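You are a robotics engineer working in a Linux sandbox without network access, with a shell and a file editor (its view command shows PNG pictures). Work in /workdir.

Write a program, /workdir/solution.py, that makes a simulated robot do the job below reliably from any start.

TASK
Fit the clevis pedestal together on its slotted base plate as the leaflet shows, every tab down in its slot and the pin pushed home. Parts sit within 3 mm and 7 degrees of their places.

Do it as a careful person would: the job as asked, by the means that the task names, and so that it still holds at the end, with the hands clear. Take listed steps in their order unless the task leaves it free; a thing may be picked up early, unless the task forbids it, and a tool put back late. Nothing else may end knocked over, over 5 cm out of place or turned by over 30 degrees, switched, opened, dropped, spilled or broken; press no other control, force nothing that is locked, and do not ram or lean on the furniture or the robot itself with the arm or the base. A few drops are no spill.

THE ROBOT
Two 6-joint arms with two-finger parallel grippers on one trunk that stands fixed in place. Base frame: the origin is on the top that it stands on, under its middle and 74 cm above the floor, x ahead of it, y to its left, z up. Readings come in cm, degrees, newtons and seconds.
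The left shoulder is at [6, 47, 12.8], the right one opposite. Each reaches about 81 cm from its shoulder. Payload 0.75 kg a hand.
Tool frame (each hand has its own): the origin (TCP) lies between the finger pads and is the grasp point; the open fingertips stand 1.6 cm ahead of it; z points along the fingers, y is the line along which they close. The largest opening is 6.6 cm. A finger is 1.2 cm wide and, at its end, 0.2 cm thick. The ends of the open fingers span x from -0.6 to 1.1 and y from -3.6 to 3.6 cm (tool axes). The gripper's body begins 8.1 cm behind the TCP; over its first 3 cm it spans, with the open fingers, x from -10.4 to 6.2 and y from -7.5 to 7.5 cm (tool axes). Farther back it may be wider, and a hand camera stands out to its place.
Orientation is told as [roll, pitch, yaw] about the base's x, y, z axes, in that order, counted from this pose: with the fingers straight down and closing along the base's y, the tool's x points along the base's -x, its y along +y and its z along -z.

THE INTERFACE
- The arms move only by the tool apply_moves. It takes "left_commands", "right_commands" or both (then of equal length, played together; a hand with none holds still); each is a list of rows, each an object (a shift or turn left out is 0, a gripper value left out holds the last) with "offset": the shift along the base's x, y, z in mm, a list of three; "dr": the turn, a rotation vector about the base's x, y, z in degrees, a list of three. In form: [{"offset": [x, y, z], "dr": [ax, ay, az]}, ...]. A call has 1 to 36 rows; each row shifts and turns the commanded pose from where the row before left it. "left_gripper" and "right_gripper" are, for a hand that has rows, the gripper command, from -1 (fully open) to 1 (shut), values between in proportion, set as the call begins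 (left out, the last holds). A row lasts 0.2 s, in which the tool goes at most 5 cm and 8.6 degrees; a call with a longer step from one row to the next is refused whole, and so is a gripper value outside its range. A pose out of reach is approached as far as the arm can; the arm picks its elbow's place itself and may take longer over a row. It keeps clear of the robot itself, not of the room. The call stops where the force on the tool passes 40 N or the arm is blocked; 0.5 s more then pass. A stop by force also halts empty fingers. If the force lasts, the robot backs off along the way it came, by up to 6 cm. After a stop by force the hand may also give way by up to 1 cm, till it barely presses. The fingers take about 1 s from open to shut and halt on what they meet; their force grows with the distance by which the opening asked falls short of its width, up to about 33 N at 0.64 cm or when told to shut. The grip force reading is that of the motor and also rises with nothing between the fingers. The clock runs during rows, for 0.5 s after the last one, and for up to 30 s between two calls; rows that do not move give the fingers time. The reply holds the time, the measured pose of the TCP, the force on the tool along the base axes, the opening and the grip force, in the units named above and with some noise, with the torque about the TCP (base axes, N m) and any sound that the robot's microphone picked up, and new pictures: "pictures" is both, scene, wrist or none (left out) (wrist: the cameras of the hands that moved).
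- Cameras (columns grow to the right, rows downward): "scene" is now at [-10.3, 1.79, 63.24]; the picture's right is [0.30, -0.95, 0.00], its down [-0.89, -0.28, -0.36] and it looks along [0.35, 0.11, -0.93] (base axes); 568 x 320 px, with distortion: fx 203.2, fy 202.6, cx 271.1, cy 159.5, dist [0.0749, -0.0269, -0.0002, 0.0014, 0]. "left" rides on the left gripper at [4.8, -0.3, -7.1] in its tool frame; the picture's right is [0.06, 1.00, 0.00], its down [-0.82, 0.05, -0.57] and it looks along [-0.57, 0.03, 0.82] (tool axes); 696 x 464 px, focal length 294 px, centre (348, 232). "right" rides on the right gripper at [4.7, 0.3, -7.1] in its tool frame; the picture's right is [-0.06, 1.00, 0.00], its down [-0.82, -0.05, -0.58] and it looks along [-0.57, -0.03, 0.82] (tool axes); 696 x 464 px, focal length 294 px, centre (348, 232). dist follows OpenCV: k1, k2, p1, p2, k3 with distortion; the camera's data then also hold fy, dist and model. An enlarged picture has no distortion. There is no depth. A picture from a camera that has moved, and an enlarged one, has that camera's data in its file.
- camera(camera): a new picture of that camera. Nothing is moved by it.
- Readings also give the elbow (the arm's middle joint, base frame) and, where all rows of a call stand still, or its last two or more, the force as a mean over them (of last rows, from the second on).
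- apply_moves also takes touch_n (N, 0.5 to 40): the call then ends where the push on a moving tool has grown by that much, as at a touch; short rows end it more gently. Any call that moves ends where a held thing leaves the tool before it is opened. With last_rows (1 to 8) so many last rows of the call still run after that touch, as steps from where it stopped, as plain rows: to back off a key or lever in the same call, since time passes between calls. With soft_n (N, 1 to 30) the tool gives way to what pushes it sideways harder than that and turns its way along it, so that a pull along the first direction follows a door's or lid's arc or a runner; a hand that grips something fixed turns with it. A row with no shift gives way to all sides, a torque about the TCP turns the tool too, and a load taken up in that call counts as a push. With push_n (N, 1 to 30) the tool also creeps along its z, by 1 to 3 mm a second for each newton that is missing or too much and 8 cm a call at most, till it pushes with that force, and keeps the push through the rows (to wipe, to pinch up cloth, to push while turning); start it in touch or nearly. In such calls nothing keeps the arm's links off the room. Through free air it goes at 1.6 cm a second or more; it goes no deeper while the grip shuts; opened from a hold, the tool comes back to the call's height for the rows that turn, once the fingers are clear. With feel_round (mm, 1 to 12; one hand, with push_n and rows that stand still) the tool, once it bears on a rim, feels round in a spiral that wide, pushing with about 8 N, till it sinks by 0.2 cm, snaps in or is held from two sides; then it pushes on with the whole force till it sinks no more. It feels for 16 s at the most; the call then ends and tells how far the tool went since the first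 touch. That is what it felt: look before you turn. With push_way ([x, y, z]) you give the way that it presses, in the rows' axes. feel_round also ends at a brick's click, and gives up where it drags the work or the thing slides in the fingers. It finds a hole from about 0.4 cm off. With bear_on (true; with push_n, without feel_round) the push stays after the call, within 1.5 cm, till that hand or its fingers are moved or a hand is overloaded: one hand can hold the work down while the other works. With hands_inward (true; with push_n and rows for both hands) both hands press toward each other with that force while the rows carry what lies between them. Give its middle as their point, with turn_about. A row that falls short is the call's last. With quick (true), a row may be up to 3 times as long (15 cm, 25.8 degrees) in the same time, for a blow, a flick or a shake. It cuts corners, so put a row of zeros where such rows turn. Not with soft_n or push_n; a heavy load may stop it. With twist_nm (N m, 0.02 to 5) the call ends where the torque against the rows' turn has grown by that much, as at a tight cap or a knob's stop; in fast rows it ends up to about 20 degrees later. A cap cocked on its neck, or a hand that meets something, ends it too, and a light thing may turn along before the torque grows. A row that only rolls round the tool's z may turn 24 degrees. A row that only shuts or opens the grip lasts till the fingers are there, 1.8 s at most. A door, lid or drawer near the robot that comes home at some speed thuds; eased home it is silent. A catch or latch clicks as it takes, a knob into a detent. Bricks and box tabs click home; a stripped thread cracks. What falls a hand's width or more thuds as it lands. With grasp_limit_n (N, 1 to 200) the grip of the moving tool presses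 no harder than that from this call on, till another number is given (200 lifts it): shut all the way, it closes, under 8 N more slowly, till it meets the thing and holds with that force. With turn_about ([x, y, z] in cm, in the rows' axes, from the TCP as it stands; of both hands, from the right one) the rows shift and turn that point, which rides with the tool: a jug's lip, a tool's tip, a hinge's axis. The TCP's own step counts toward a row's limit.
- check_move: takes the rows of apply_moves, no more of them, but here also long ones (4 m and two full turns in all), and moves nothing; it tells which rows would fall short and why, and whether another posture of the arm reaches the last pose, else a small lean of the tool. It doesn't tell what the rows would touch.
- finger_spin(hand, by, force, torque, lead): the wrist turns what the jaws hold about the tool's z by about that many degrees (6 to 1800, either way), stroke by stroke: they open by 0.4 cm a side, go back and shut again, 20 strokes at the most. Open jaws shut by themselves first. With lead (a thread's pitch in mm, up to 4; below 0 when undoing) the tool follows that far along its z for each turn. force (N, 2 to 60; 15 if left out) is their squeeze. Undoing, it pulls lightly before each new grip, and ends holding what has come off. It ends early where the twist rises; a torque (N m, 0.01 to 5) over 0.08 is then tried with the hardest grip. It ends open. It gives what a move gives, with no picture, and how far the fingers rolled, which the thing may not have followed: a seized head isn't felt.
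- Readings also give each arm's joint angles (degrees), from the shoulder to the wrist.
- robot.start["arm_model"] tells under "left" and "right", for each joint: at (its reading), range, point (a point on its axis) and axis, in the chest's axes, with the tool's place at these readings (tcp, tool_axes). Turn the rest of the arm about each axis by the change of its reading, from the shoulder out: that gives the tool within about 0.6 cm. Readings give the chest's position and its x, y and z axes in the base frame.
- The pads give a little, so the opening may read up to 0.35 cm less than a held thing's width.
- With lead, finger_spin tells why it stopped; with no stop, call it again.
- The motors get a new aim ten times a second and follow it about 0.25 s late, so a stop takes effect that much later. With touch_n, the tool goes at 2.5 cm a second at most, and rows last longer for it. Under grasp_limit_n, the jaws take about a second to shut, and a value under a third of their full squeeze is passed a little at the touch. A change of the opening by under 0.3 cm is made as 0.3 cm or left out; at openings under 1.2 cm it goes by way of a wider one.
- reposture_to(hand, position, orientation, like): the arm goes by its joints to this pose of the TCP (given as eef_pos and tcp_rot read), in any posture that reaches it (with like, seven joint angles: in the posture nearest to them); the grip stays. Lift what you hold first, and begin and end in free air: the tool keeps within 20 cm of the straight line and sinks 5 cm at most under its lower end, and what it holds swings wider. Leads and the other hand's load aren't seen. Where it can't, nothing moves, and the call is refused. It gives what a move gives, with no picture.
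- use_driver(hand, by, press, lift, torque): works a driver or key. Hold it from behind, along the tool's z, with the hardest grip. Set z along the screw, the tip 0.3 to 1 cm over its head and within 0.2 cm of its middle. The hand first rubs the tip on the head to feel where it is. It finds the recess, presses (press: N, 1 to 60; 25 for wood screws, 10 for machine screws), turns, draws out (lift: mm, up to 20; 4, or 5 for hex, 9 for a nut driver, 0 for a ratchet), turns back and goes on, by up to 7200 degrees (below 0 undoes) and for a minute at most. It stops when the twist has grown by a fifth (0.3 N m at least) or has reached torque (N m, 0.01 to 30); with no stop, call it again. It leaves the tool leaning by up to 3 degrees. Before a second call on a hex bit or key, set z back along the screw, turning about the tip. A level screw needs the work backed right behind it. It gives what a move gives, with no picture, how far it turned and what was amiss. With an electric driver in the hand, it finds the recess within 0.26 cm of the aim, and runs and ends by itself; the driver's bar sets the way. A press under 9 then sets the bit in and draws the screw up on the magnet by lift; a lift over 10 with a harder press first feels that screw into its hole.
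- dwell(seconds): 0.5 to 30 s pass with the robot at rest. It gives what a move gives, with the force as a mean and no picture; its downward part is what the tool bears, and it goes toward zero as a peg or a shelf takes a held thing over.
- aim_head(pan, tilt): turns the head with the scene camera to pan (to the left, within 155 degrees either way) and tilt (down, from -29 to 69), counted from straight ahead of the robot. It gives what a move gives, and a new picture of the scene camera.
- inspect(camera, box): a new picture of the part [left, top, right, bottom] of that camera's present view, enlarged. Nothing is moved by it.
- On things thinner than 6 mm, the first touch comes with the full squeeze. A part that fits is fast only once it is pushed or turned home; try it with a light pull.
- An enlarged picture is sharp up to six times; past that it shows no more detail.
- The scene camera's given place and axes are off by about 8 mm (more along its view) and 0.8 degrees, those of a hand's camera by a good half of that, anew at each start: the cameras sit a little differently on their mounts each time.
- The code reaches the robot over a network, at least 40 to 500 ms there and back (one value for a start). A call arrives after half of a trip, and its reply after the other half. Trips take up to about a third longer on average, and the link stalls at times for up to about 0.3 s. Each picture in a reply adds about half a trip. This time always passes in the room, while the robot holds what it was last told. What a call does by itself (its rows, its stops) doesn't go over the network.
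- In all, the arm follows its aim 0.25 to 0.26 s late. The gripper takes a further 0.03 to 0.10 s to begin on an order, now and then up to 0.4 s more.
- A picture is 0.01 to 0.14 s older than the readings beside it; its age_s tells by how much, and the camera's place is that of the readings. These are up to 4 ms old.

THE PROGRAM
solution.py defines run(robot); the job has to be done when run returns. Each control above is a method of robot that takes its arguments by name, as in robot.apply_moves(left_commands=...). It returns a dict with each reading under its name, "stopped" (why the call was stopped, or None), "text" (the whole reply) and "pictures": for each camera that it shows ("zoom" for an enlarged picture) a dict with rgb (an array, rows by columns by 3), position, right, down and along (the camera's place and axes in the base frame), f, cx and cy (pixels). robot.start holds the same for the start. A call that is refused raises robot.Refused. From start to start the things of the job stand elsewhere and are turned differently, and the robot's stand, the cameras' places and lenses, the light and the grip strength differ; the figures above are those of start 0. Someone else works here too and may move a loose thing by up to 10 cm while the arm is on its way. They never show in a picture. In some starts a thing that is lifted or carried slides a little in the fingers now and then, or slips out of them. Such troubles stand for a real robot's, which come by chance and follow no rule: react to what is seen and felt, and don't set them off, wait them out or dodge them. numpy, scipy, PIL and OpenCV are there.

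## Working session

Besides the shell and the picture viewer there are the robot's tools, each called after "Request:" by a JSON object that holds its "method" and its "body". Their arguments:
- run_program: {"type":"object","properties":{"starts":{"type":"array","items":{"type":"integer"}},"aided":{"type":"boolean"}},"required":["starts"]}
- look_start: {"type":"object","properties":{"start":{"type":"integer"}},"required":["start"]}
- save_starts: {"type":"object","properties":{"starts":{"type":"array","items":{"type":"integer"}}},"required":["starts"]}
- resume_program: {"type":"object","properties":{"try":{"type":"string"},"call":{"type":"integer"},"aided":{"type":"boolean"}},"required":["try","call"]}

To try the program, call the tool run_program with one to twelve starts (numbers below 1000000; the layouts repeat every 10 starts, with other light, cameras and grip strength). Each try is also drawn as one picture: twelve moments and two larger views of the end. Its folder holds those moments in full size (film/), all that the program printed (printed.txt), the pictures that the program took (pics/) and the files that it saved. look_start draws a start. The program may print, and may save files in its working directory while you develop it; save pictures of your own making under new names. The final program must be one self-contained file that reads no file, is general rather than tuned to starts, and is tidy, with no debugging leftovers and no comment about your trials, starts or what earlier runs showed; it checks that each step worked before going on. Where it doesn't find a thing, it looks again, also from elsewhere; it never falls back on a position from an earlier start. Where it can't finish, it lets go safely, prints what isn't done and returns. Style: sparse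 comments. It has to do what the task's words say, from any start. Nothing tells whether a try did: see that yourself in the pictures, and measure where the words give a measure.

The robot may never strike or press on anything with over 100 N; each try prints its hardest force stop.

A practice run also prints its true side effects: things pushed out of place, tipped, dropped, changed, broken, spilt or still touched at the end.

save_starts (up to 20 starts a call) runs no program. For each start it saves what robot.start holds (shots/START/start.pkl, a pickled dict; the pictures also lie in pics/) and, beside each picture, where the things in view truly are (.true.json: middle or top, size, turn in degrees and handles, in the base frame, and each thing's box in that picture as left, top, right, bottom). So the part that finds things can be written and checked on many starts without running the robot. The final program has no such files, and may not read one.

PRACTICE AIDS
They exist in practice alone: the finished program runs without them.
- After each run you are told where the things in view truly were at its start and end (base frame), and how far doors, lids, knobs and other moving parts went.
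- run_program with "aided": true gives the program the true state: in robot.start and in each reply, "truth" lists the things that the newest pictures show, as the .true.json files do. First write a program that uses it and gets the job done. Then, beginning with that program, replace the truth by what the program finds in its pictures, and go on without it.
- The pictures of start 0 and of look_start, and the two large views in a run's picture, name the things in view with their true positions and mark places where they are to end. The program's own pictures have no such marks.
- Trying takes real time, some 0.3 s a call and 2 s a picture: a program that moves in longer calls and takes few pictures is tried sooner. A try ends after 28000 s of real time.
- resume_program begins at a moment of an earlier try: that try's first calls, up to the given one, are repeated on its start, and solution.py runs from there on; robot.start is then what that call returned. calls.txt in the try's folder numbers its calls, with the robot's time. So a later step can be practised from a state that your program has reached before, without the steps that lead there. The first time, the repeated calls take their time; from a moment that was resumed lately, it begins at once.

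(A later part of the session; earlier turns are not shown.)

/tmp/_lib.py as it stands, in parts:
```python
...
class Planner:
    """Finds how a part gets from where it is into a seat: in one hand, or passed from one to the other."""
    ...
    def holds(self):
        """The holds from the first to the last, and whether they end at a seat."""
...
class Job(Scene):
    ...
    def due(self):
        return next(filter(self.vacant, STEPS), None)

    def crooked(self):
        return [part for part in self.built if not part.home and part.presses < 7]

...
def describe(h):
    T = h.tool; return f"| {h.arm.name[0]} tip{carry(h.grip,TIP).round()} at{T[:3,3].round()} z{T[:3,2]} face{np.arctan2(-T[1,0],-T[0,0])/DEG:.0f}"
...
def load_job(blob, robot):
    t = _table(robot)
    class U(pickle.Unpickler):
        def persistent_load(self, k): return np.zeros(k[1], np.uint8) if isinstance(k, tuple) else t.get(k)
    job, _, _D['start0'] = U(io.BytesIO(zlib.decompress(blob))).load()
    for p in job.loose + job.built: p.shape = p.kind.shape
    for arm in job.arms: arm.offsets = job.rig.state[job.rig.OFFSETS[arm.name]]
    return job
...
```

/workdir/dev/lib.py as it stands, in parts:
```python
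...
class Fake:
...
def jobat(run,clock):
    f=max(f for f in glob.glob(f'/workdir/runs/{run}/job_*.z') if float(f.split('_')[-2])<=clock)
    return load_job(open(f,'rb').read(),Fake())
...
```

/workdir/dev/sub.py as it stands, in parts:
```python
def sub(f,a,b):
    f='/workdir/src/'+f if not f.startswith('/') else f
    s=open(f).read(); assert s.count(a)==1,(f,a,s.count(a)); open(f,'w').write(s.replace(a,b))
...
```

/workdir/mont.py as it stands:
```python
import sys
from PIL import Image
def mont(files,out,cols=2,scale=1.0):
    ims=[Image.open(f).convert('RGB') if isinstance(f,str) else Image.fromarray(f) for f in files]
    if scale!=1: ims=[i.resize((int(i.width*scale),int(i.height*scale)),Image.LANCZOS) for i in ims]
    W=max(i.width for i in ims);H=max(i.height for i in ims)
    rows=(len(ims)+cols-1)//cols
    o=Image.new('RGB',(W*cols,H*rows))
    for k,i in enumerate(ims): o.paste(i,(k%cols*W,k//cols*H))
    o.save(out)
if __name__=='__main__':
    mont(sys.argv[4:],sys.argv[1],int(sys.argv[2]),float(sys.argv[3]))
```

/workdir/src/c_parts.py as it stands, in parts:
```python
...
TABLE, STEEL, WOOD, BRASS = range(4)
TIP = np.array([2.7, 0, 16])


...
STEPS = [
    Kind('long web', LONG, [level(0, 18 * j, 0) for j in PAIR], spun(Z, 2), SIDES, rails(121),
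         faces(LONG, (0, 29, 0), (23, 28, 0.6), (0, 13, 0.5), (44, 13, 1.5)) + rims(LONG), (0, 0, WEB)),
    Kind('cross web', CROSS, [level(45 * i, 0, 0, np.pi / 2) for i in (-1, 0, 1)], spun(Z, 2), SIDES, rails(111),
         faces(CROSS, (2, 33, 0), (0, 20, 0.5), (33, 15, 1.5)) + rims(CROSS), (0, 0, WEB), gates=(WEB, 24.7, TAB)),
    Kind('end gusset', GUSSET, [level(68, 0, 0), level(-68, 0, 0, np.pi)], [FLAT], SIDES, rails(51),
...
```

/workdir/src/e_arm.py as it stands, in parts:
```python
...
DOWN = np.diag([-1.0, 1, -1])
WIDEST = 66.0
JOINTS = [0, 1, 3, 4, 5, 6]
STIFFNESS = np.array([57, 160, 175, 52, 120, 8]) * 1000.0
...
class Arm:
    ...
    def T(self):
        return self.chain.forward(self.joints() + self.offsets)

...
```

```bash
cd /workdir && cat src/i_eyes.py; cat dev/lib.py dev/dbg.py dev/t_plan2.py dev/x_slip.py
```

```text
# ---------------------------------------------------------------- keeping track of the parts

def swung(arm, angles):
    """The poses of the arm's load if it has turned by so many degrees between the fingertips."""
    return [arm.T @ motion(np.r_[0, 0, 0, Y * angle * DEG], TIP) @ arm.hold for angle in angles]


class Scene(Bench):
    """Finds and measures the base plate and the parts."""

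    def vacant(self, kind):
        return [seat for seat in kind.seats if not any(part.seat is seat for part in self.built)]

    def missing(self):
        return [kind for kind in STEPS for _ in range(len(self.vacant(kind)) - sum(p.kind is kind for p in self.loose))]

    def cover(self, *but):
        return [body for body in self.things() + [self.trunk] if body not in but]

    def survey(self):
        """Looks over the table with the hands out of the way, and finds the base plate again."""
        self.park()
        survey = Survey(self.rig.panorama())
        self.rig.loosen(2, 1)
        if not self.rig.state[:2].any() or not self.rig.register([survey.view], self.built, self.loose + [self.trunk]):
            steel = survey.grown(survey.grown(survey.hue == STEEL, 4), -22) & survey.table & ~survey.covered(self.trunk)
            state, cov = self.rig.state.copy(), self.rig.cov.copy()
            for lead in survey.leads(PLINTH, steel, np.zeros_like(steel), 5):
                self.rig.put(nearest(PLINTH, lead.T, self.rig.base))
                if self.rig.register([survey.view], self.built, [self.trunk]):
                    break
                self.rig.state[:], self.rig.cov[:] = state, cov
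            else:
                keep(self, survey)  #D
                raise Trouble('the base plate is not to be seen')
        return survey

    def calibrate(self, arm):
        """Learns the arm's errors from how the base plate shows in a few postures."""
        for place, yaw, lean in (((0, 50, 136), -90, 0), ((0, 10, 100), -20, 0), ((30, 70, 100), -120, 30)):
            T = facing(self.rig.base[:3, 3] + np.array(place) * [1, arm.side, 1], yaw * arm.side, lean)
            if arm.reaches(T):
                self.travel(arm, T, finish=4)
                self.rig.register([self.rig.view(arm.name)], self.built, [])
        self.park()

    def begin(self):
        for arm in self.arms:
            self.travel(arm, self.rest(arm), finish=6)
            self.rig.sight_fingers(arm)
        self.survey()
        for arm in self.arms:
            self.calibrate(arm)
        survey = self.survey()
        self.boards, self.outline = survey.boards(), survey.outline()
        self.loose = survey.find(self.missing(), self.assembly() + [self.trunk], self.boards)
        self.racks = [Body(part.kind.rack, part.T) for part in self.loose
                      if part.kind.rack and part.T[2, 2] > 0.99 and any(over(board, part.at) for board in self.boards)]
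        if any(part.kind.short and part.T[:3, 0] @ self.rig.base[:3, 0] < 0 for part in self.loose):
            self.rig.state[2] += np.pi
        snap('survey', [survey.view], self.loose + self.assembly())  #D
        keep(self, survey)  #D

    def lose(self, part):
        self.loose.remove(part)
        self.lost, self.searches = [part.middle] + self.lost, 0

    def search(self):
        """Looks for missing parts where the head sees something like them, and where they were last."""
        survey, self.searches = self.survey(), self.searches + 1
        scene = self.missing(), self.assembly() + self.loose + [self.trunk], self.boards
        places = [part.middle for part in survey.find(*scene)] + self.lost + survey.stains(*scene)
        note('search', [k.name for k in self.missing()], *(p.round() for p in places))  #D
        for k, place in enumerate(places):
            if self.missing() and all(norm((place - earlier)[:2]) > 45 for earlier in places[:k]):
                points = self.obstacles()
                ground = np.mean([0, *points[np.linalg.norm((points - place)[:, :2], axis=1) < 50, 2]])
                place = np.r_[place[:2], 0.7 * ground]
                views = self.around(place + 15 * Z)
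                keep(self, survey, views, place=place)  #D
                self.hunt([survey.view] + views, place)
        if not self.missing():
            self.lost = []

    def around(self, target):
        """Views of a place from several sides, taken from well above it; they differ from one time to the next."""
        views, veer = [], self.link.readings['clock'] % 30 - 15
        for arm in (arm for arm in self.arms if not arm.load):
            arm.opening = WIDEST
            for yaw in bearing(target - arm.chain.shoulder) + veer + np.array([55, -10, -75]) * arm.side:
                for T in (self.aimed(arm, target, yaw, lean, 270, 0.4) for lean in (22, 8, 36)):
                    if awkwardness(arm, T) < 5 and arm.reaches(T) and self.route(arm, T, 20):
                        self.travel(arm, T, finish=5)
                        views.append(self.rig.view(arm.name, target, 320))
                        break
            self.park()
        return views

    def hunt(self, views, place):
        """Measures the parts round a place anew, and finds missing ones there."""
        for view in views:
            found = fit([view], self.things(), [self.trunk], spread(1.5, 0.3), place, 2)
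            if found.amount > 60 and found.share > 0.35:
                view.put(inv(found.move) @ view.T)
        near = [part for part in self.loose if norm(part.at - place) < 150 and not self.holder(part)]
        by_base = norm(self.rig.base[:3, 3] - place) < 160
        for part, T in self.audit(views, self.built[1:] * by_base + near):
            part.T = part.T if T is None else T
        for kind in self.missing():
            if part := Hunt(views, self.cover()).find(kind, place):
                snap('hunt', views[1:4], [part], self.cover())  #D
                part.stray = True
                self.loose.append(part)
                for seat in self.vacant(kind):
                    if part.seat is None and self.entered(kind, inv(self.rig.base) @ part.T, seat):
                        self.lodge(part, seat)
        for part, T in self.audit(views, near):
            if T is None:
                note('  GONE', part.kind.name, part.at)  #D
                self.lose(part)
        if by_base:
            self.review(self.rig.register(views, self.built, self.loose + [self.trunk]))

    def spot(self, arm, part, guesses, S, earlier=()):
        """Measures a part with this hand's camera; gives its pose and the views."""
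        cover = self.cover(part)
        views = [*earlier, self.rig.view(arm.name, part.middle, 70 + 2.6 * part.shape.radius)]
        body = Body(part.shape, self.measure(views, part, guesses, S, part.middle, cover)[0])
        found = fit(views[-1:], [body], cover, spread(0.7, 0.3), body.middle, 2)
        body.T = found.move @ body.T
        note('  spot %.2f %.0f' % (found.share, found.amount), gap(body.T, part.T) / [1, 1, 1, DEG, DEG, DEG], found.z[:3] * .7)  #D
        snap('spot', views, [body], cover)  #D
        if found.share < 0.48:
            if not self.holder(part):
                self.lose(part)
            raise Trouble(f'the {part.kind.name} is not where it was')
        return body.T, views

    def views(self, body, arm):
        """Both hands' pictures of a body near the base plate, their cameras put right by that plate."""
        self.rig.loosen(0.7, 0.4)
        views = [self.rig.view(arm.name), self.rig.view(self.other(arm).name, body.middle, 160 + body.shape.radius)]
        views = self.rig.register(views, self.built, self.loose + [self.trunk])
        if not views:
            raise Trouble('the base plate is not where it was')
        return views

    def measure(self, views, part, guesses, S, pivot, cover):
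        """The part's pose near one of the guesses, and the fit there."""
        tried = [(fit(views, [Body(part.shape, T)], cover, S, pivot), T) for T in guesses]
        found, T = max(tried, key=lambda option: option[0].amount * option[0].share)
        T = found.move @ T
        found = fit(views, [Body(part.shape, T)], cover, spread(0.6, 0.9), pivot, 0)
        return found.move @ T, found

    def look(self, arm):
        """Measures how the part lies in the hand; gives the views."""
        part = arm.load
        part.T = arm.T @ arm.hold
        views = self.views(part, arm)
        tool, cover = arm.T, self.cover(part)
        for mm, angles in ((4, [0]), (7, range(-60, 61, 12))):
            S = spread((mm, 1.5, mm), (2, 6, 2), tool)
            T, found = self.measure(views, part, swung(arm, angles), S, carry(tool, TIP), cover)
            if min(found.shares, default=0) > 0.6:
                break
        note('  look', np.array(found.shares), '%.0f' % found.amount, gap(inv(tool) @ T @ inv(arm.hold), np.eye(4)) / [1, 1, 1, DEG, DEG, DEG], 'base', self.rig.state[:3] / [1, 1, DEG])  #D
        snap('look', views, [Body(part.shape, T)] + self.assembly())  #D
        if found.share < 0.45:
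            raise Trouble(f'the {part.kind.name} is not to be seen in the hand')
        part.T, arm.hold = T, inv(tool) @ T
        return views

    def audit(self, views, parts):
        """The parts that the views show enough of, each with its pose there, or None if it is gone."""
        cover, seen = self.cover(), []
        for part in parts:
            body = cover[(self.built + self.loose).index(part)]
            others = [thing for thing in cover if thing is not body]
            found = fit(views, [body], others, spread(0.4, 0.8), tries=0)
            T = found.move @ body.T
            if found.extent > (45 if part.home else 15):
                if found.share < 0.7 or not part.home or part.kind.short:
                    S = spread(1 + 1.5 * abs(part.kind.out), (4, 4, 2), self.rig.base)
                    T, found = self.measure(views, part, [body.T], S, body.at, others)
                seen.append((part, part.T @ inv(body.T) @ T if found.share > 0.42 else None))
        return seen

    @staticmethod
    def entered(kind, T, seat):
        out = (T - seat)[:3, 3] @ kind.out
        off, askew = deviation(kind, T, shifted(seat, kind.out * out))
        return off < 4.5 and askew < 11 * DEG and -5 < out < np.median(kind.gates) - 1.5

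    def lodge(self, part, seat):
        """Counts a loose part as built, though not as home until that is seen."""
        self.loose.remove(part)
        self.built.append(part)
        part.T = nearest(part.kind, inv(self.rig.base) @ part.T, seat)
        part.seat, part.home, part.presses = seat, False, 0

    def dislodge(self, part):
        self.built.remove(part)
        self.loose.append(part)
        part.T, part.seat, part.stray = self.rig.base @ part.T, None, True

    def review(self, views):
        """Sees which of the built parts are home, and which are not in their seats at all."""
        gone = None
        for part, T in self.audit(views, self.built[1:]):
            if T is None:
                note('  UNSEATED and gone', part.kind.name)  #D
                gone = part
                self.dislodge(part)
                self.lose(part)
                continue
            if not part.home or deviation(part.kind, T, part.seat)[0] > 1.2:  #D
                note('  review', part.kind.name, gap(T, part.seat) / [1, 1, 1, DEG, DEG, DEG])  #D
            limits = (2.2, 5 * DEG) if part.home or part.presses > 2 else (1.3, 3 * DEG)
            part.home = np.less(deviation(part.kind, T, part.seat), limits).all()
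            part.T = motion(gap(T, part.seat) / 2, part.seat[:3, 3]) @ part.seat if part.home else T
            if not self.entered(part.kind, T, part.seat):
                note('  UNSEATED', part.kind.name)  #D
                self.dislodge(part)
        snap('review', views[-2:], self.assembly()[::-1])  #D
        if gone:
            raise Trouble(f'the {gone.kind.name} did not stay in its seat')


import glob
_src=''.join(open(f).read() for f in sorted(glob.glob('/workdir/src/[a-y]*.py'))+['/workdir/dev/dbg.py'])
open('/tmp/_lib.py','w').write(_src)
exec(compile(_src,'/tmp/_lib.py','exec'))
import sys,pickle,time,json
sys.path.insert(0,'/workdir')
from mont import mont
np.set_printoptions(suppress=True,precision=2,linewidth=200)
def draw(view,bodies,others=(),s=2,crop=None,gamma=0.75):
    im=cv2.resize((255*(view.rgb/255.)**gamma).astype(np.uint8),None,fx=s,fy=s,interpolation=cv2.INTER_CUBIC); allp=[]
    for k,b in enumerate(bodies):
        t=Trace(view,[b],[o for o in list(bodies)+list(others) if o is not b],limit=5000)
        for p in view.project(t.points):
            q=(p+.5)*s-.5; allp.append(q); cv2.circle(im,tuple((q*16).round().astype(int)),14,[(255,0,0),(255,255,0),(0,255,255),(255,0,255)][k%4],-1,cv2.LINE_AA,4)
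    if crop and allp:
        a=np.maximum(np.min(allp,0)-crop,0).astype(int);b=(np.max(allp,0)+crop).astype(int); im=im[a[1]:b[1],a[0]:b[0]]
    return np.ascontiguousarray(im)
def pan(s,run='014'):
    d=pickle.load(open(f'/workdir/runs/{run}_start{s}/pan.pkl','rb')); T=d['T']
    return View(dict(d,position=T[:3,3]/10,right=T[:3,0],down=T[:3,1],along=T[:3,2]),'scene'),d
KINDS={k.name:k for k in STEPS}; KINDS['slotted base plate']=PLINTH; SHAPES={n:k.shape for n,k in KINDS.items()}
def true_bodies(truth):
    out=[]
    for t in truth:
        if t['name'] not in SHAPES: continue
        sh=SHAPES[t['name']]; c=(sh.rows[:,:3].min(0)+sh.rows[:,:3].max(0))/2
        out.append(Part(KINDS[t['name']],level(*np.array(t['centre'])*10,t['yaw']*DEG)@pose(-c)))
    return out
class Fake:
    class Refused(Exception): pass
    def __init__(s): s.start=pickle.load(open('/workdir/shots/0/start.pkl','rb'))
    def check_move(s,**k): return {'text':''}
def jobat(run,clock):
    f=max(f for f in glob.glob(f'/workdir/runs/{run}/job_*.z') if float(f.split('_')[-2])<=clock)
    return load_job(open(f,'rb').read(),Fake())
def unpack(v):
    T=v['told']; w=View(dict(v,rgb=cv2.imdecode(v['rgb'],1),position=T[:3,3]/10,right=T[:3,0],down=T[:3,1],along=T[:3,2]),v['name']); w.T=v['T']; w.q=v['q']; return w


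import pickle, time, os
np.set_printoptions(suppress=True, precision=2, linewidth=250)
cv2.setNumThreads(1)
_D = {'n': 0, 'job': None, 'log': None}
def watch_job(job):
    _D['job'] = job; _D['log'] = open('log.txt', 'w')
def note(*a):
    if _D['log']: print('%.0f' % _D['job'].link.readings['clock'], *a, file=_D['log'], flush=True)
def describe(h):
    T = h.tool; return f"| {h.arm.name[0]} tip{carry(h.grip,TIP).round()} at{T[:3,3].round()} z{T[:3,2]} face{np.arctan2(-T[1,0],-T[0,0])/DEG:.0f}"
def snap(tag, views, bodies, others=()):
    if not _D['log'] or not views: return
    ims = []
    for view in views:
        im = (255 * (view.rgb / 255.) ** .75).astype(np.uint8)
        for k, group in enumerate([bodies[:1], bodies[1:]]):
            if group:
                t = Trace(view, group, [o for o in list(bodies) + list(others) if o not in group], limit=2500)
                for p in view.project(t.points): cv2.circle(im, tuple((p * 16).round().astype(int)), 7, [(255, 0, 0), (255, 255, 0)][k], -1, cv2.LINE_AA, 4)
        ims.append((im[::-1, ::-1, ::-1] if view.name != 'scene' else im[..., ::-1]))
    h = min(len(i) for i in ims)
    cv2.imwrite('d%04.0f_%s.jpg' % (_D['job'].link.readings['clock'], tag), np.hstack([i[:h] for i in ims]))
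def keep(job, survey, views=(), lost=(), place=None):
    if not _D['log']: return
    pack = lambda v: dict(name=v.name, rgb=cv2.imencode('.png', v.rgb)[1], f=v.f, cx=v.centre[0] + .5, cy=v.centre[1] + .5, T=v.T, told=v.told, q=v.q)
    truth = job.link.call('camera', camera='scene').get('truth')
    pickle.dump(dict(views=[pack(v) for v in [survey.view, *views]], truth=truth, place=place, job=save_job(job, False), lost=[(p.kind.name, p.T) for p in lost], start={k: v for k, v in (_D.get('start0') or job.link.robot.start).items() if k != 'pictures'}),
                open('pan%04.0f.pkl' % job.link.readings['clock'], 'wb'))
import io, zlib, base64
def _table(robot):
    t = {k: v for k, v in globals().items() if (isinstance(v, (Shape, Kind)) and k.isupper()) or (isinstance(v, type) and v.__module__ == Shape.__module__)}
    for i, k in enumerate(STEPS):
        t['k%d' % i] = k
        if k.rack: t['r%d' % i] = k.rack
        for j, s in enumerate(k.seats): t['s%d_%d' % (i, j)] = s
    t['robot'] = robot
    return t
def save_job(job, write=True):
    if not _D['log']: return
    ids = {id(v): k for k, v in _table(job.link.robot).items()}
    class P(pickle.Pickler):
        def persistent_id(self, o):
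            if isinstance(o, np.ndarray) and o.ndim == 3 and o.dtype == np.uint8: return ('rgb', o.shape)
            return ids.get(id(o))
        def reducer_override(self, o):
            if id(type(o)) in ids: return (object.__new__, (type(o),), dict(vars(o)))
            return NotImplemented
    b = io.BytesIO(); P(b).dump((job, job.link.robot.start.get('arm_model'), _D.get('start0') or job.link.robot.start))
    if not write: return zlib.compress(b.getvalue())
    open('job_%04.0f_%d.z' % (job.link.readings['clock'], _D['n']), 'wb').write(zlib.compress(b.getvalue()))
def load_job(blob, robot):
    t = _table(robot)
    class U(pickle.Unpickler):
        def persistent_load(self, k): return np.zeros(k[1], np.uint8) if isinstance(k, tuple) else t.get(k)
    job, _, _D['start0'] = U(io.BytesIO(zlib.decompress(blob))).load()
    for p in job.loose + job.built: p.shape = p.kind.shape
    for arm in job.arms: arm.offsets = job.rig.state[job.rig.OFFSETS[arm.name]]
    return job
def count(control, reply):
    _D['n'] += 1
    if reply.get('clock', 0) > _D.get('cap', 1500): raise RuntimeError('cap')
    if reply.get('stopped'): note('    STOP', control, reply['stopped'])
    text = reply.get('text', '')
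    if 'sound' in text or 'heard' in text: note('    SOUND', [l for l in text.split('\n') if 'sound' in l or 'heard' in l])
exec(open('/workdir/dev/lib.py').read())
cases = {}
for f in sorted(glob.glob('/workdir/dev/cases*.pkl')): cases.update(pickle.load(open(f, 'rb')))
for name, blob in cases.items():
    if sys.argv[1:] and not any(a in name for a in sys.argv[1:]): continue
    job = load_job(blob, Fake()); part = job.loose[-1]; t0 = time.time()
    for kind in STEPS:
        if kind is part.kind: break
        if norm(part.at - job.rig.base[:3, 3]) > 100:
            for seat in job.vacant(kind):
                p = Part(kind, seat); p.seat = seat; job.built.append(p)
    try:
        pl = Planner(job, part); holds, seated = pl.holds()
        print(name, part.kind.name, part.T[2, :3], 'cost %.1f' % pl.cost, seated, 'away', holds[0].away, 't %.1f' % (time.time() - t0))
        for h in holds: print('     ', describe(h), 'w', h.width, h.slack)
    except Trouble as t: print(name, part.kind.name, t, 't %.1f' % (time.time() - t0))
    sys.stdout.flush()
# deliberate releases in mid-carry, to practise the recovery
_run, _follow, _pick = run, Arm.follow, Job.pick
_S = {}
def pick(self, hold, part):
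    _S['left'] = None
    _pick(self, hold, part)
    name = part.kind.name
    if not part.stray and part.tries == 1 and _S['rng'].random() < _S['p'].get(name, 0):
        _S['left'] = int(_S['rng'].integers(2, 22))
def follow(self, path, learn):
    if not self.load or _S.get('left') is None: return _follow(self, path, learn)
    n = _S['left']
    if n >= len(path) - 1:
        _S['left'] = max(n - len(path) + 1, 0)
        if _S['left'] < 8: _S['left'] = 0
        return _follow(self, path, learn)
    _S['left'] = None
    if n: _follow(self, path[:n + 1], learn)
    self.opening = min(self.width + 12, WIDEST)
    _follow(self, path[n:n + 4], False)
    note('DROP', self.load.kind.name, (self.T @ self.hold)[:3, 3])
    self.grip(0)
    self.lose_aim()
    raise Trouble('released')
def run(robot):
    key = [round(float(v), 2) for v in robot.start['pictures']['scene']['position']]
    _S['rng'] = np.random.default_rng(int(abs(sum(key)) * 1e4) + SEED)
    _S['p'] = {} if str(key) in PLAIN else CHANCE
    _D['cap'] = CAP
    Job.pick, Arm.follow = pick, follow
    try: _run(robot)
    except RuntimeError as e: print(e)
```

```bash
cd /workdir && cp -r src /tmp/src_0850 && python - <<'E'
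exec(open('/workdir/dev/sub.py').read())
print(open('/workdir/dev/sub.py').read())
sub('e_arm.py',"WIDEST = 66.0\n","")
sub('c_parts.py',"TIP = np.array([2.7, 0, 16])\n","TIP, WIDEST = np.array([2.7, 0, 16]), 66.0\n")
E
cat > dev/t_dead.py <<'E'
import time; t0=time.time()
exec(open('/workdir/dev/lib.py').read())
print('load',time.time()-t0,[(k.name,len(k.grips)) for k in STEPS])
for run,clock in (('030_start42',1275),('030_start45',625),('030_start47',480)):
    job=jobat(run,clock)
    for part in [p for p in job.loose if p.stray]:
        t0=time.time()
        try:
            pl = Planner(job, part); holds, seated = pl.holds()
            print(run, part.kind.name, part.tries, part.T[2, :3], 'cost %.1f' % pl.cost, seated, 'away', holds[0].away, 't %.1f' % (time.time() - t0))
            for h in holds: print('     ', describe(h), 'w', h.width, h.slack)
        except Trouble as t: print(run, part.kind.name, part.tries, part.T[2,:3], t, 't %.1f' % (time.time() - t0))
E
python dev/t_dead.py
```

```text
def sub(f,a,b):
    f='/workdir/src/'+f if not f.startswith('/') else f
    s=open(f).read(); assert s.count(a)==1,(f,a,s.count(a)); open(f,'w').write(s.replace(a,b))
def cut(f,a,z,b):
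    "replace from marker a up to (not including) marker z (None: end) by b"
    f='/workdir/src/'+f if not f.startswith('/') else f
    s=open(f).read(); assert s.count(a)==1,(f,a,s.count(a)); i=s.index(a); j=len(s) if z is None else s.index(z,i+1); open(f,'w').write(s[:i]+b+s[j:])

load 1.8768844604492188 [('long web', 5808), ('cross web', 3624), ('end gusset', 2976), ('threaded boss', 288), ('top plate', 5448), ('clevis lug', 3648), ('clevis pin', 384)]
030_start42 top plate 1 [-0.01  0.32  0.95] cost 5.9 True away [ 0.  0. 40.] t 14.8
      | l tip[13. -0.  2.] at[116. 193.  31.] z[ 0.32  0.01 -0.95] face-90 w 56.0 8.0
      | l tip[13. -0.  2.] at[146. -63.  73.] z[-0.  0. -1.] face-92 w 56.0 3.5
030_start45 end gusset 1 [-0.09  0.89 -0.45] cost 15.8 True away [ 0.  0. 40.] t 21.5
      | l tip[0. 1. 1.] at[ 38. 204.  38.] z[-0.21 -0.12 -0.97] face-130 w 40.0 8.0
      | l tip[0. 1. 1.] at[274.  27.  59.] z[ 0.   -0.91 -0.42] face-90 w 40.0 8.0
      | r tip[ 8.  0. 10.] at[285.  -9.  59.] z[ 0.    0.91 -0.42] face-0 w 5.0 8.0
      | r tip[ 8.  0. 10.] at[161.  94.  32.] z[ 0.  0. -1.] face83 w 5.0 3.5
030_start47 end gusset 1 [-0.39  0.87 -0.31] cost 7.5 True away [ 0.  0. 40.] t 37.0
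      | l tip[-6.  1. 19.] at[101. 245.  31.] z[-0.17 -0.08 -0.98] face4 w 57.26825748732971 8.0
      | l tip[-6.  1. 19.] at[251. 223.  65.] z[-0.   -0.85 -0.52] face158 w 57.26825748732971 8.0
      | r tip[ 5.  0. 12.] at[261. 195.  60.] z[ 0.    0.85 -0.52] face163 w 5.0 8.0
      | r tip[ 5.  0. 12.] at[140. -78.  34.] z[ 0.07  0.25 -0.97] face75 w 5.0 3.5
```

```bash
cd /workdir && cat > dev/t_reg.py <<'E'
exec(open('/workdir/dev/lib.py').read())
run=sys.argv[1]
for f in sorted(glob.glob(f'/workdir/runs/{run}/job_*.z'))[1:]:
    job=load_job(open(f,'rb').read(),Fake())
    kind=job.due()
    if not kind or job.crooked(): continue
    part=min([p for p in job.loose if p.kind is kind],key=job.remoteness,default=None)
    if not part: continue
    t0=time.time()
    try:
        pl = Planner(job, part); holds, seated = pl.holds()
        print(f[-12:], part.kind.name, 'cost %.1f' % pl.cost, seated, 't %.1f' % (time.time() - t0), *(describe(h)+' w%.0f'%h.width for h in holds))
    except Trouble as t: print(run, part.kind.name, t, 't %.1f' % (time.time() - t0))
E
ls runs | tail -40 | tr '\n' ' '; (python dev/t_reg.py 030_start40 > /tmp/a.txt &  python dev/t_plan2.py > /tmp/b.txt; wait); cut -c1-220 /tmp/a.txt; grep -v '^   ' /tmp/b.txt
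```

```text
023_start20 023_start21 023_start22 023_start23 023_start24 023_start25 023_start26 023_start27 023_start28 023_start29 024_start22 025_start22 026_start22 027_start22 028_start13 028_start14 028_start17 028_start30 028_start31 028_start32 028_start33 028_start34 028_start35 028_start36 028_start37 028_start38 029_start10 029_start12 029_start15 029_start32 029_start33 029_start36 030_start40 030_start41 030_start42 030_start43 030_start44 030_start45 030_start46 030_start47 ob_0052_47.z long web cost 1.2 True t 0.2 | r tip[ 0.  0. 29.] at[ 138. -179.   57.] z[-0.  0. -1.] face0 w5 | r tip[ 0.  0. 29.] at[193. -13.  51.] z[ 0.  0. -1.] face62 w5
ob_0107_71.z long web cost 1.2 True t 0.1 | r tip[ 0.  0. 29.] at[ 139. -224.   56.] z[-0.  0. -1.] face0 w5 | r tip[ 0.  0. 29.] at[163.   4.  51.] z[ 0.  0. -1.] face61 w5
b_0159_106.z cross web cost 1.3 True t 0.3 | r tip[ 2.  0. 33.] at[ 137. -269.   60.] z[-0.  0. -1.] face0 w5 | r tip[ 2.  0. 33.] at[156. -47.  55.] z[ 0.  0. -1.] face151 w5
030_start40 cross web no grip suits the cross web t 0.2
b_0229_146.z cross web cost 1.3 True t 0.3 | r tip[ 2.  0. 33.] at[ 138. -273.   60.] z[-0.01  0.08 -1.  ] face0 w5 | r tip[ 2.  0. 33.] at[155. -47.  55.] z[ 0.  0. -1.] face151 w5
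b_0311_176.z cross web cost 1.4 True t 0.3 | r tip[ 2.  0. 33.] at[ 138. -314.   60.] z[-0.  0. -1.] face0 w5 | r tip[ 2.  0. 33.] at[176.  -8.  55.] z[ 0.  0. -1.] face151 w5
b_0374_221.z cross web cost 2.7 True t 1.0 | r tip[ 2.  0. 33.] at[ 135. -359.   61.] z[-0.14 -0.   -0.99] face-179 w5 | r tip[ 2.  0. 33.] at[196.  33.  55.] z[-0.11  0.06 -0.99] face151 w5
b_0441_288.z end gusset cost 2.6 True t 3.3 | l tip[ 5.  0. 12.] at[ 47. 177.  40.] z[ 0.26  0.   -0.97] face0 w5 | l tip[ 5.  0. 12.] at[212.  58.  34.] z[-0.12 -0.23 -0.97] face-119 w5
030_start40 end gusset no grip suits the end gusset t 3.9
b_0529_328.z end gusset cost 5.2 True t 0.2 | l tip[-1.  0. 14.] at[ 95. 177.  33.] z[-0.79  0.01 -0.61] face-1 w5 | l tip[-1.  0. 14.] at[212.  58.  34.] z[-0.29 -0.53 -0.79] face-119 w5
b_0604_352.z end gusset cost 2.8 True t 1.2 | l tip[ 8.  0. 10.] at[ 42. 222.  38.] z[ 0.  0. -1.] face-179 w5 | l tip[ 8.  0. 10.] at[139. -76.  32.] z[ 0.  0. -1.] face-119 w5
b_0684_392.z threaded boss cost 0.9 True t 0.5 | l tip[0. 0. 4.] at[311.  76.  26.] z[-0. -0. -1.] face-60 w22 | l tip[0. 0. 4.] at[173.  82.  26.] z[ 0.  0. -1.] face-74 w22
b_0726_415.z threaded boss cost 1.1 True t 1.3 | l tip[0. 0. 4.] at[241. 230.  26.] z[-0. -0. -1.] face-60 w22 | l tip[0. 0. 4.] at[259.  39.  26.] z[ 0.  0. -1.] face1 w22
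b_0764_442.z threaded boss cost 1.3 True t 1.0 | l tip[0. 0. 4.] at[306. 271.  26.] z[-0. -0. -1.] face-45 w22 | l tip[0. 0. 4.] at[ 94. -52.  26.] z[ 0.  0. -1.] face-164 w22
b_0778_448.z threaded boss cost 1.3 True t 1.3 | l tip[0. 0. 4.] at[204. 411.  26.] z[-0. -0. -1.] face-23 w22 | l tip[0. 0. 4.] at[ 94. -52.  26.] z[ 0.  0. -1.] face-164 w22
b_0809_472.z threaded boss cost 1.3 True t 1.1 | l tip[0. 0. 4.] at[261. 348.  26.] z[ 0.   -0.01 -1.  ] face-33 w22 | l tip[0. 0. 4.] at[ 94. -53.  26.] z[ 0.  0. -1.] face-164 w22
b_0886_499.z threaded boss cost 1.7 True t 0.6 | l tip[-1.  0.  5.] at[203. 411.  26.] z[ 0.12 -0.05 -0.99] face-23 w22 | l tip[-1.  0.  5.] at[182. -99.  27.] z[ 0.04 -0.13 -0.99] face-74 w22
b_0941_531.z top plate cost 1.4 True t 1.1 | l tip[11.  0. -6.] at[143. 202.  31.] z[ 0. -0. -1.] face-90 w56 | l tip[11.  0. -6.] at[170. -18.  69.] z[ 0.  0. -1.] face-119 w56
b_0980_555.z clevis lug cost 1.3 True t 0.1 | l tip[ 0.  0. 27.] at[ 50. 268.  55.] z[-0. -0. -1.] face-180 w6 | l tip[ 0.  0. 27.] at[185.   4. 105.] z[ 0.  0. -1.] face-29 w6
b_1028_585.z clevis lug cost 1.4 True t 0.2 | l tip[ 0.  0. 27.] at[ 49. 313.  55.] z[ 0.  0. -1.] face-179 w6 | l tip[ 0.  0. 27.] at[173. -18. 105.] z[ 0.  0. -1.] face-29 w6
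b_1093_628.z clevis pin cost 1.4 True t 0.5 | l tip[-8.  0. -5.] at[141. 312.  34.] z[ 0.02 -0.13 -0.99] face-90 w24 | l tip[-8.  0. -5.] at[158. -34.  99.] z[ 0.16 -0.24 -0.96] face-121 w24
b_1127_656.z clevis pin cost 1.5 True t 0.1 | l tip[-8.  0. -4.] at[142. 312.  34.] z[ 0.04 -0.1  -0.99] face-90 w0 | l tip[-8.  0. -4.] at[158. -34.  99.] z[ 0.16 -0.24 -0.96] face-121 w0
b_1169_682.z clevis pin cost 5.8 True t 49.3 | l tip[21.  0. -4.] at[  9. 284.  23.] z[-0.08 -0.19 -0.98] face-86 w16 | l tip[21.  0. -4.] at[265. -35.  84.] z[ 0.   -0.85 -0.53] face171 w16 | r tip[-6.  0.  5.] at[290. 
32/pan0152.pkl long web [-0.13 -0.97 -0.19] cost 6.6 True away [ 0.  0. 40.] t 18.8
33/pan0147.pkl long web [ 0. -1. -0.] cost 7.4 True away [ 0.  0. 40.] t 37.1
36/pan0217.pkl long web [ 0.   -1.    0.01] cost 8.7 True away [ 0.  0. 40.] t 41.4
38/pan0518.pkl end gusset [0.24 0.   0.97] cost 1.4 True away [ 0.  0. 40.] t 0.5
14/pan0403.pkl threaded boss [-0.99  0.16  0.01] cost 5.7 True away [ 0.  0. 40.] t 12.3
14/pan0497.pkl top plate [ 0. -0.  1.] cost 1.4 True away [ 0.  0. 40.] t 1.2
14/pan0544.pkl clevis lug [ 0. -0.  1.] cost 1.5 True away [ 0.  0. 40.] t 0.1
14/pan0589.pkl clevis lug [-0.39 -0.92 -0.03] cost 6.4 True away [ 0.  0. 40.] t 33.2
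14/pan0641.pkl clevis pin [-0.09  0.04  1.  ] cost 0.9 True away [ 0.  0. 40.] t 0.1
17/pan0377.pkl end gusset [-0.12  0.99  0.06] cost 6.7 True away [ 0.  0. 40.] t 37.3
17/pan0457.pkl end gusset [1.   0.   0.01] cost 14.3 True away [ 0.  0. 40.] t 27.8
17/pan0508.pkl threaded boss [-0.   -0.01  1.  ] cost 0.8 True away [ 0.  0. 40.] t 0.4
17/pan0557.pkl threaded boss [0.01 0.   1.  ] cost 0.8 True away [ 0.  0. 40.] t 0.4
17/pan0606.pkl threaded boss [-0.    0.02  1.  ] cost 0.8 True away [ 0.  0. 40.] t 0.4
17/pan0702.pkl clevis lug [-0.01 -0.01  1.  ] cost 1.1 True away [ 0.  0. 40.] t 0.1
17/pan0775.pkl clevis pin [-0.16  0.16  0.97] cost 1.3 True away [ 0.  0. 40.] t 0.3
13/pan0125.pkl long web [ 0. -0.  1.] cost 1.0 True away [ 0.  0. 40.] t 0.2
13/pan0168.pkl long web [ 0. -0.  1.] cost 1.1 True away [ 0.  0. 40.] t 0.2
13/pan0207.pkl cross web [-0. -1.  0.] cost 8.5 True away [ 0.  0. 40.] t 34.9
13/pan0246.pkl cross web [-0.01 -0.    1.  ] cost 1.4 True away [ 0.  0. 40.] t 0.4
13/pan0386.pkl end gusset [-0.    0.01  1.  ] cost 0.9 True away [ 0.  0. 40.] t 0.1
13/pan0435.pkl threaded boss [ 0. -0.  1.] cost 0.8 True away [ 0.  0. 40.] t 0.4
13/pan0485.pkl threaded boss [-0.01 -0.   -1.  ] cost 6.7 True away [ 0.  0. 40.] t 96.8
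13/pan0523.pkl threaded boss [-0.01  0.    1.  ] cost 0.8 True away [ 0.  0. 40.] t 0.4
13/pan0571.pkl top plate [ 0.39 -0.14  0.91] cost 1.3 True away [ 0.  0. 40.] t 0.2
13/pan0616.pkl clevis lug [-0. -0.  1.] cost 1.2 True away [ 0.  0. 40.] t 0.1
13/pan0676.pkl clevis lug [-0.15  0.92 -0.36] cost 5.6 True away [ 0.  0. 40.] t 26.9
13/pan0731.pkl clevis pin [ 0.   -0.14  0.99] cost 1.0 True away [ 0.  0. 40.] t 0.1
17/pan0256.pkl cross web no grip suits the cross web t 29.7
```

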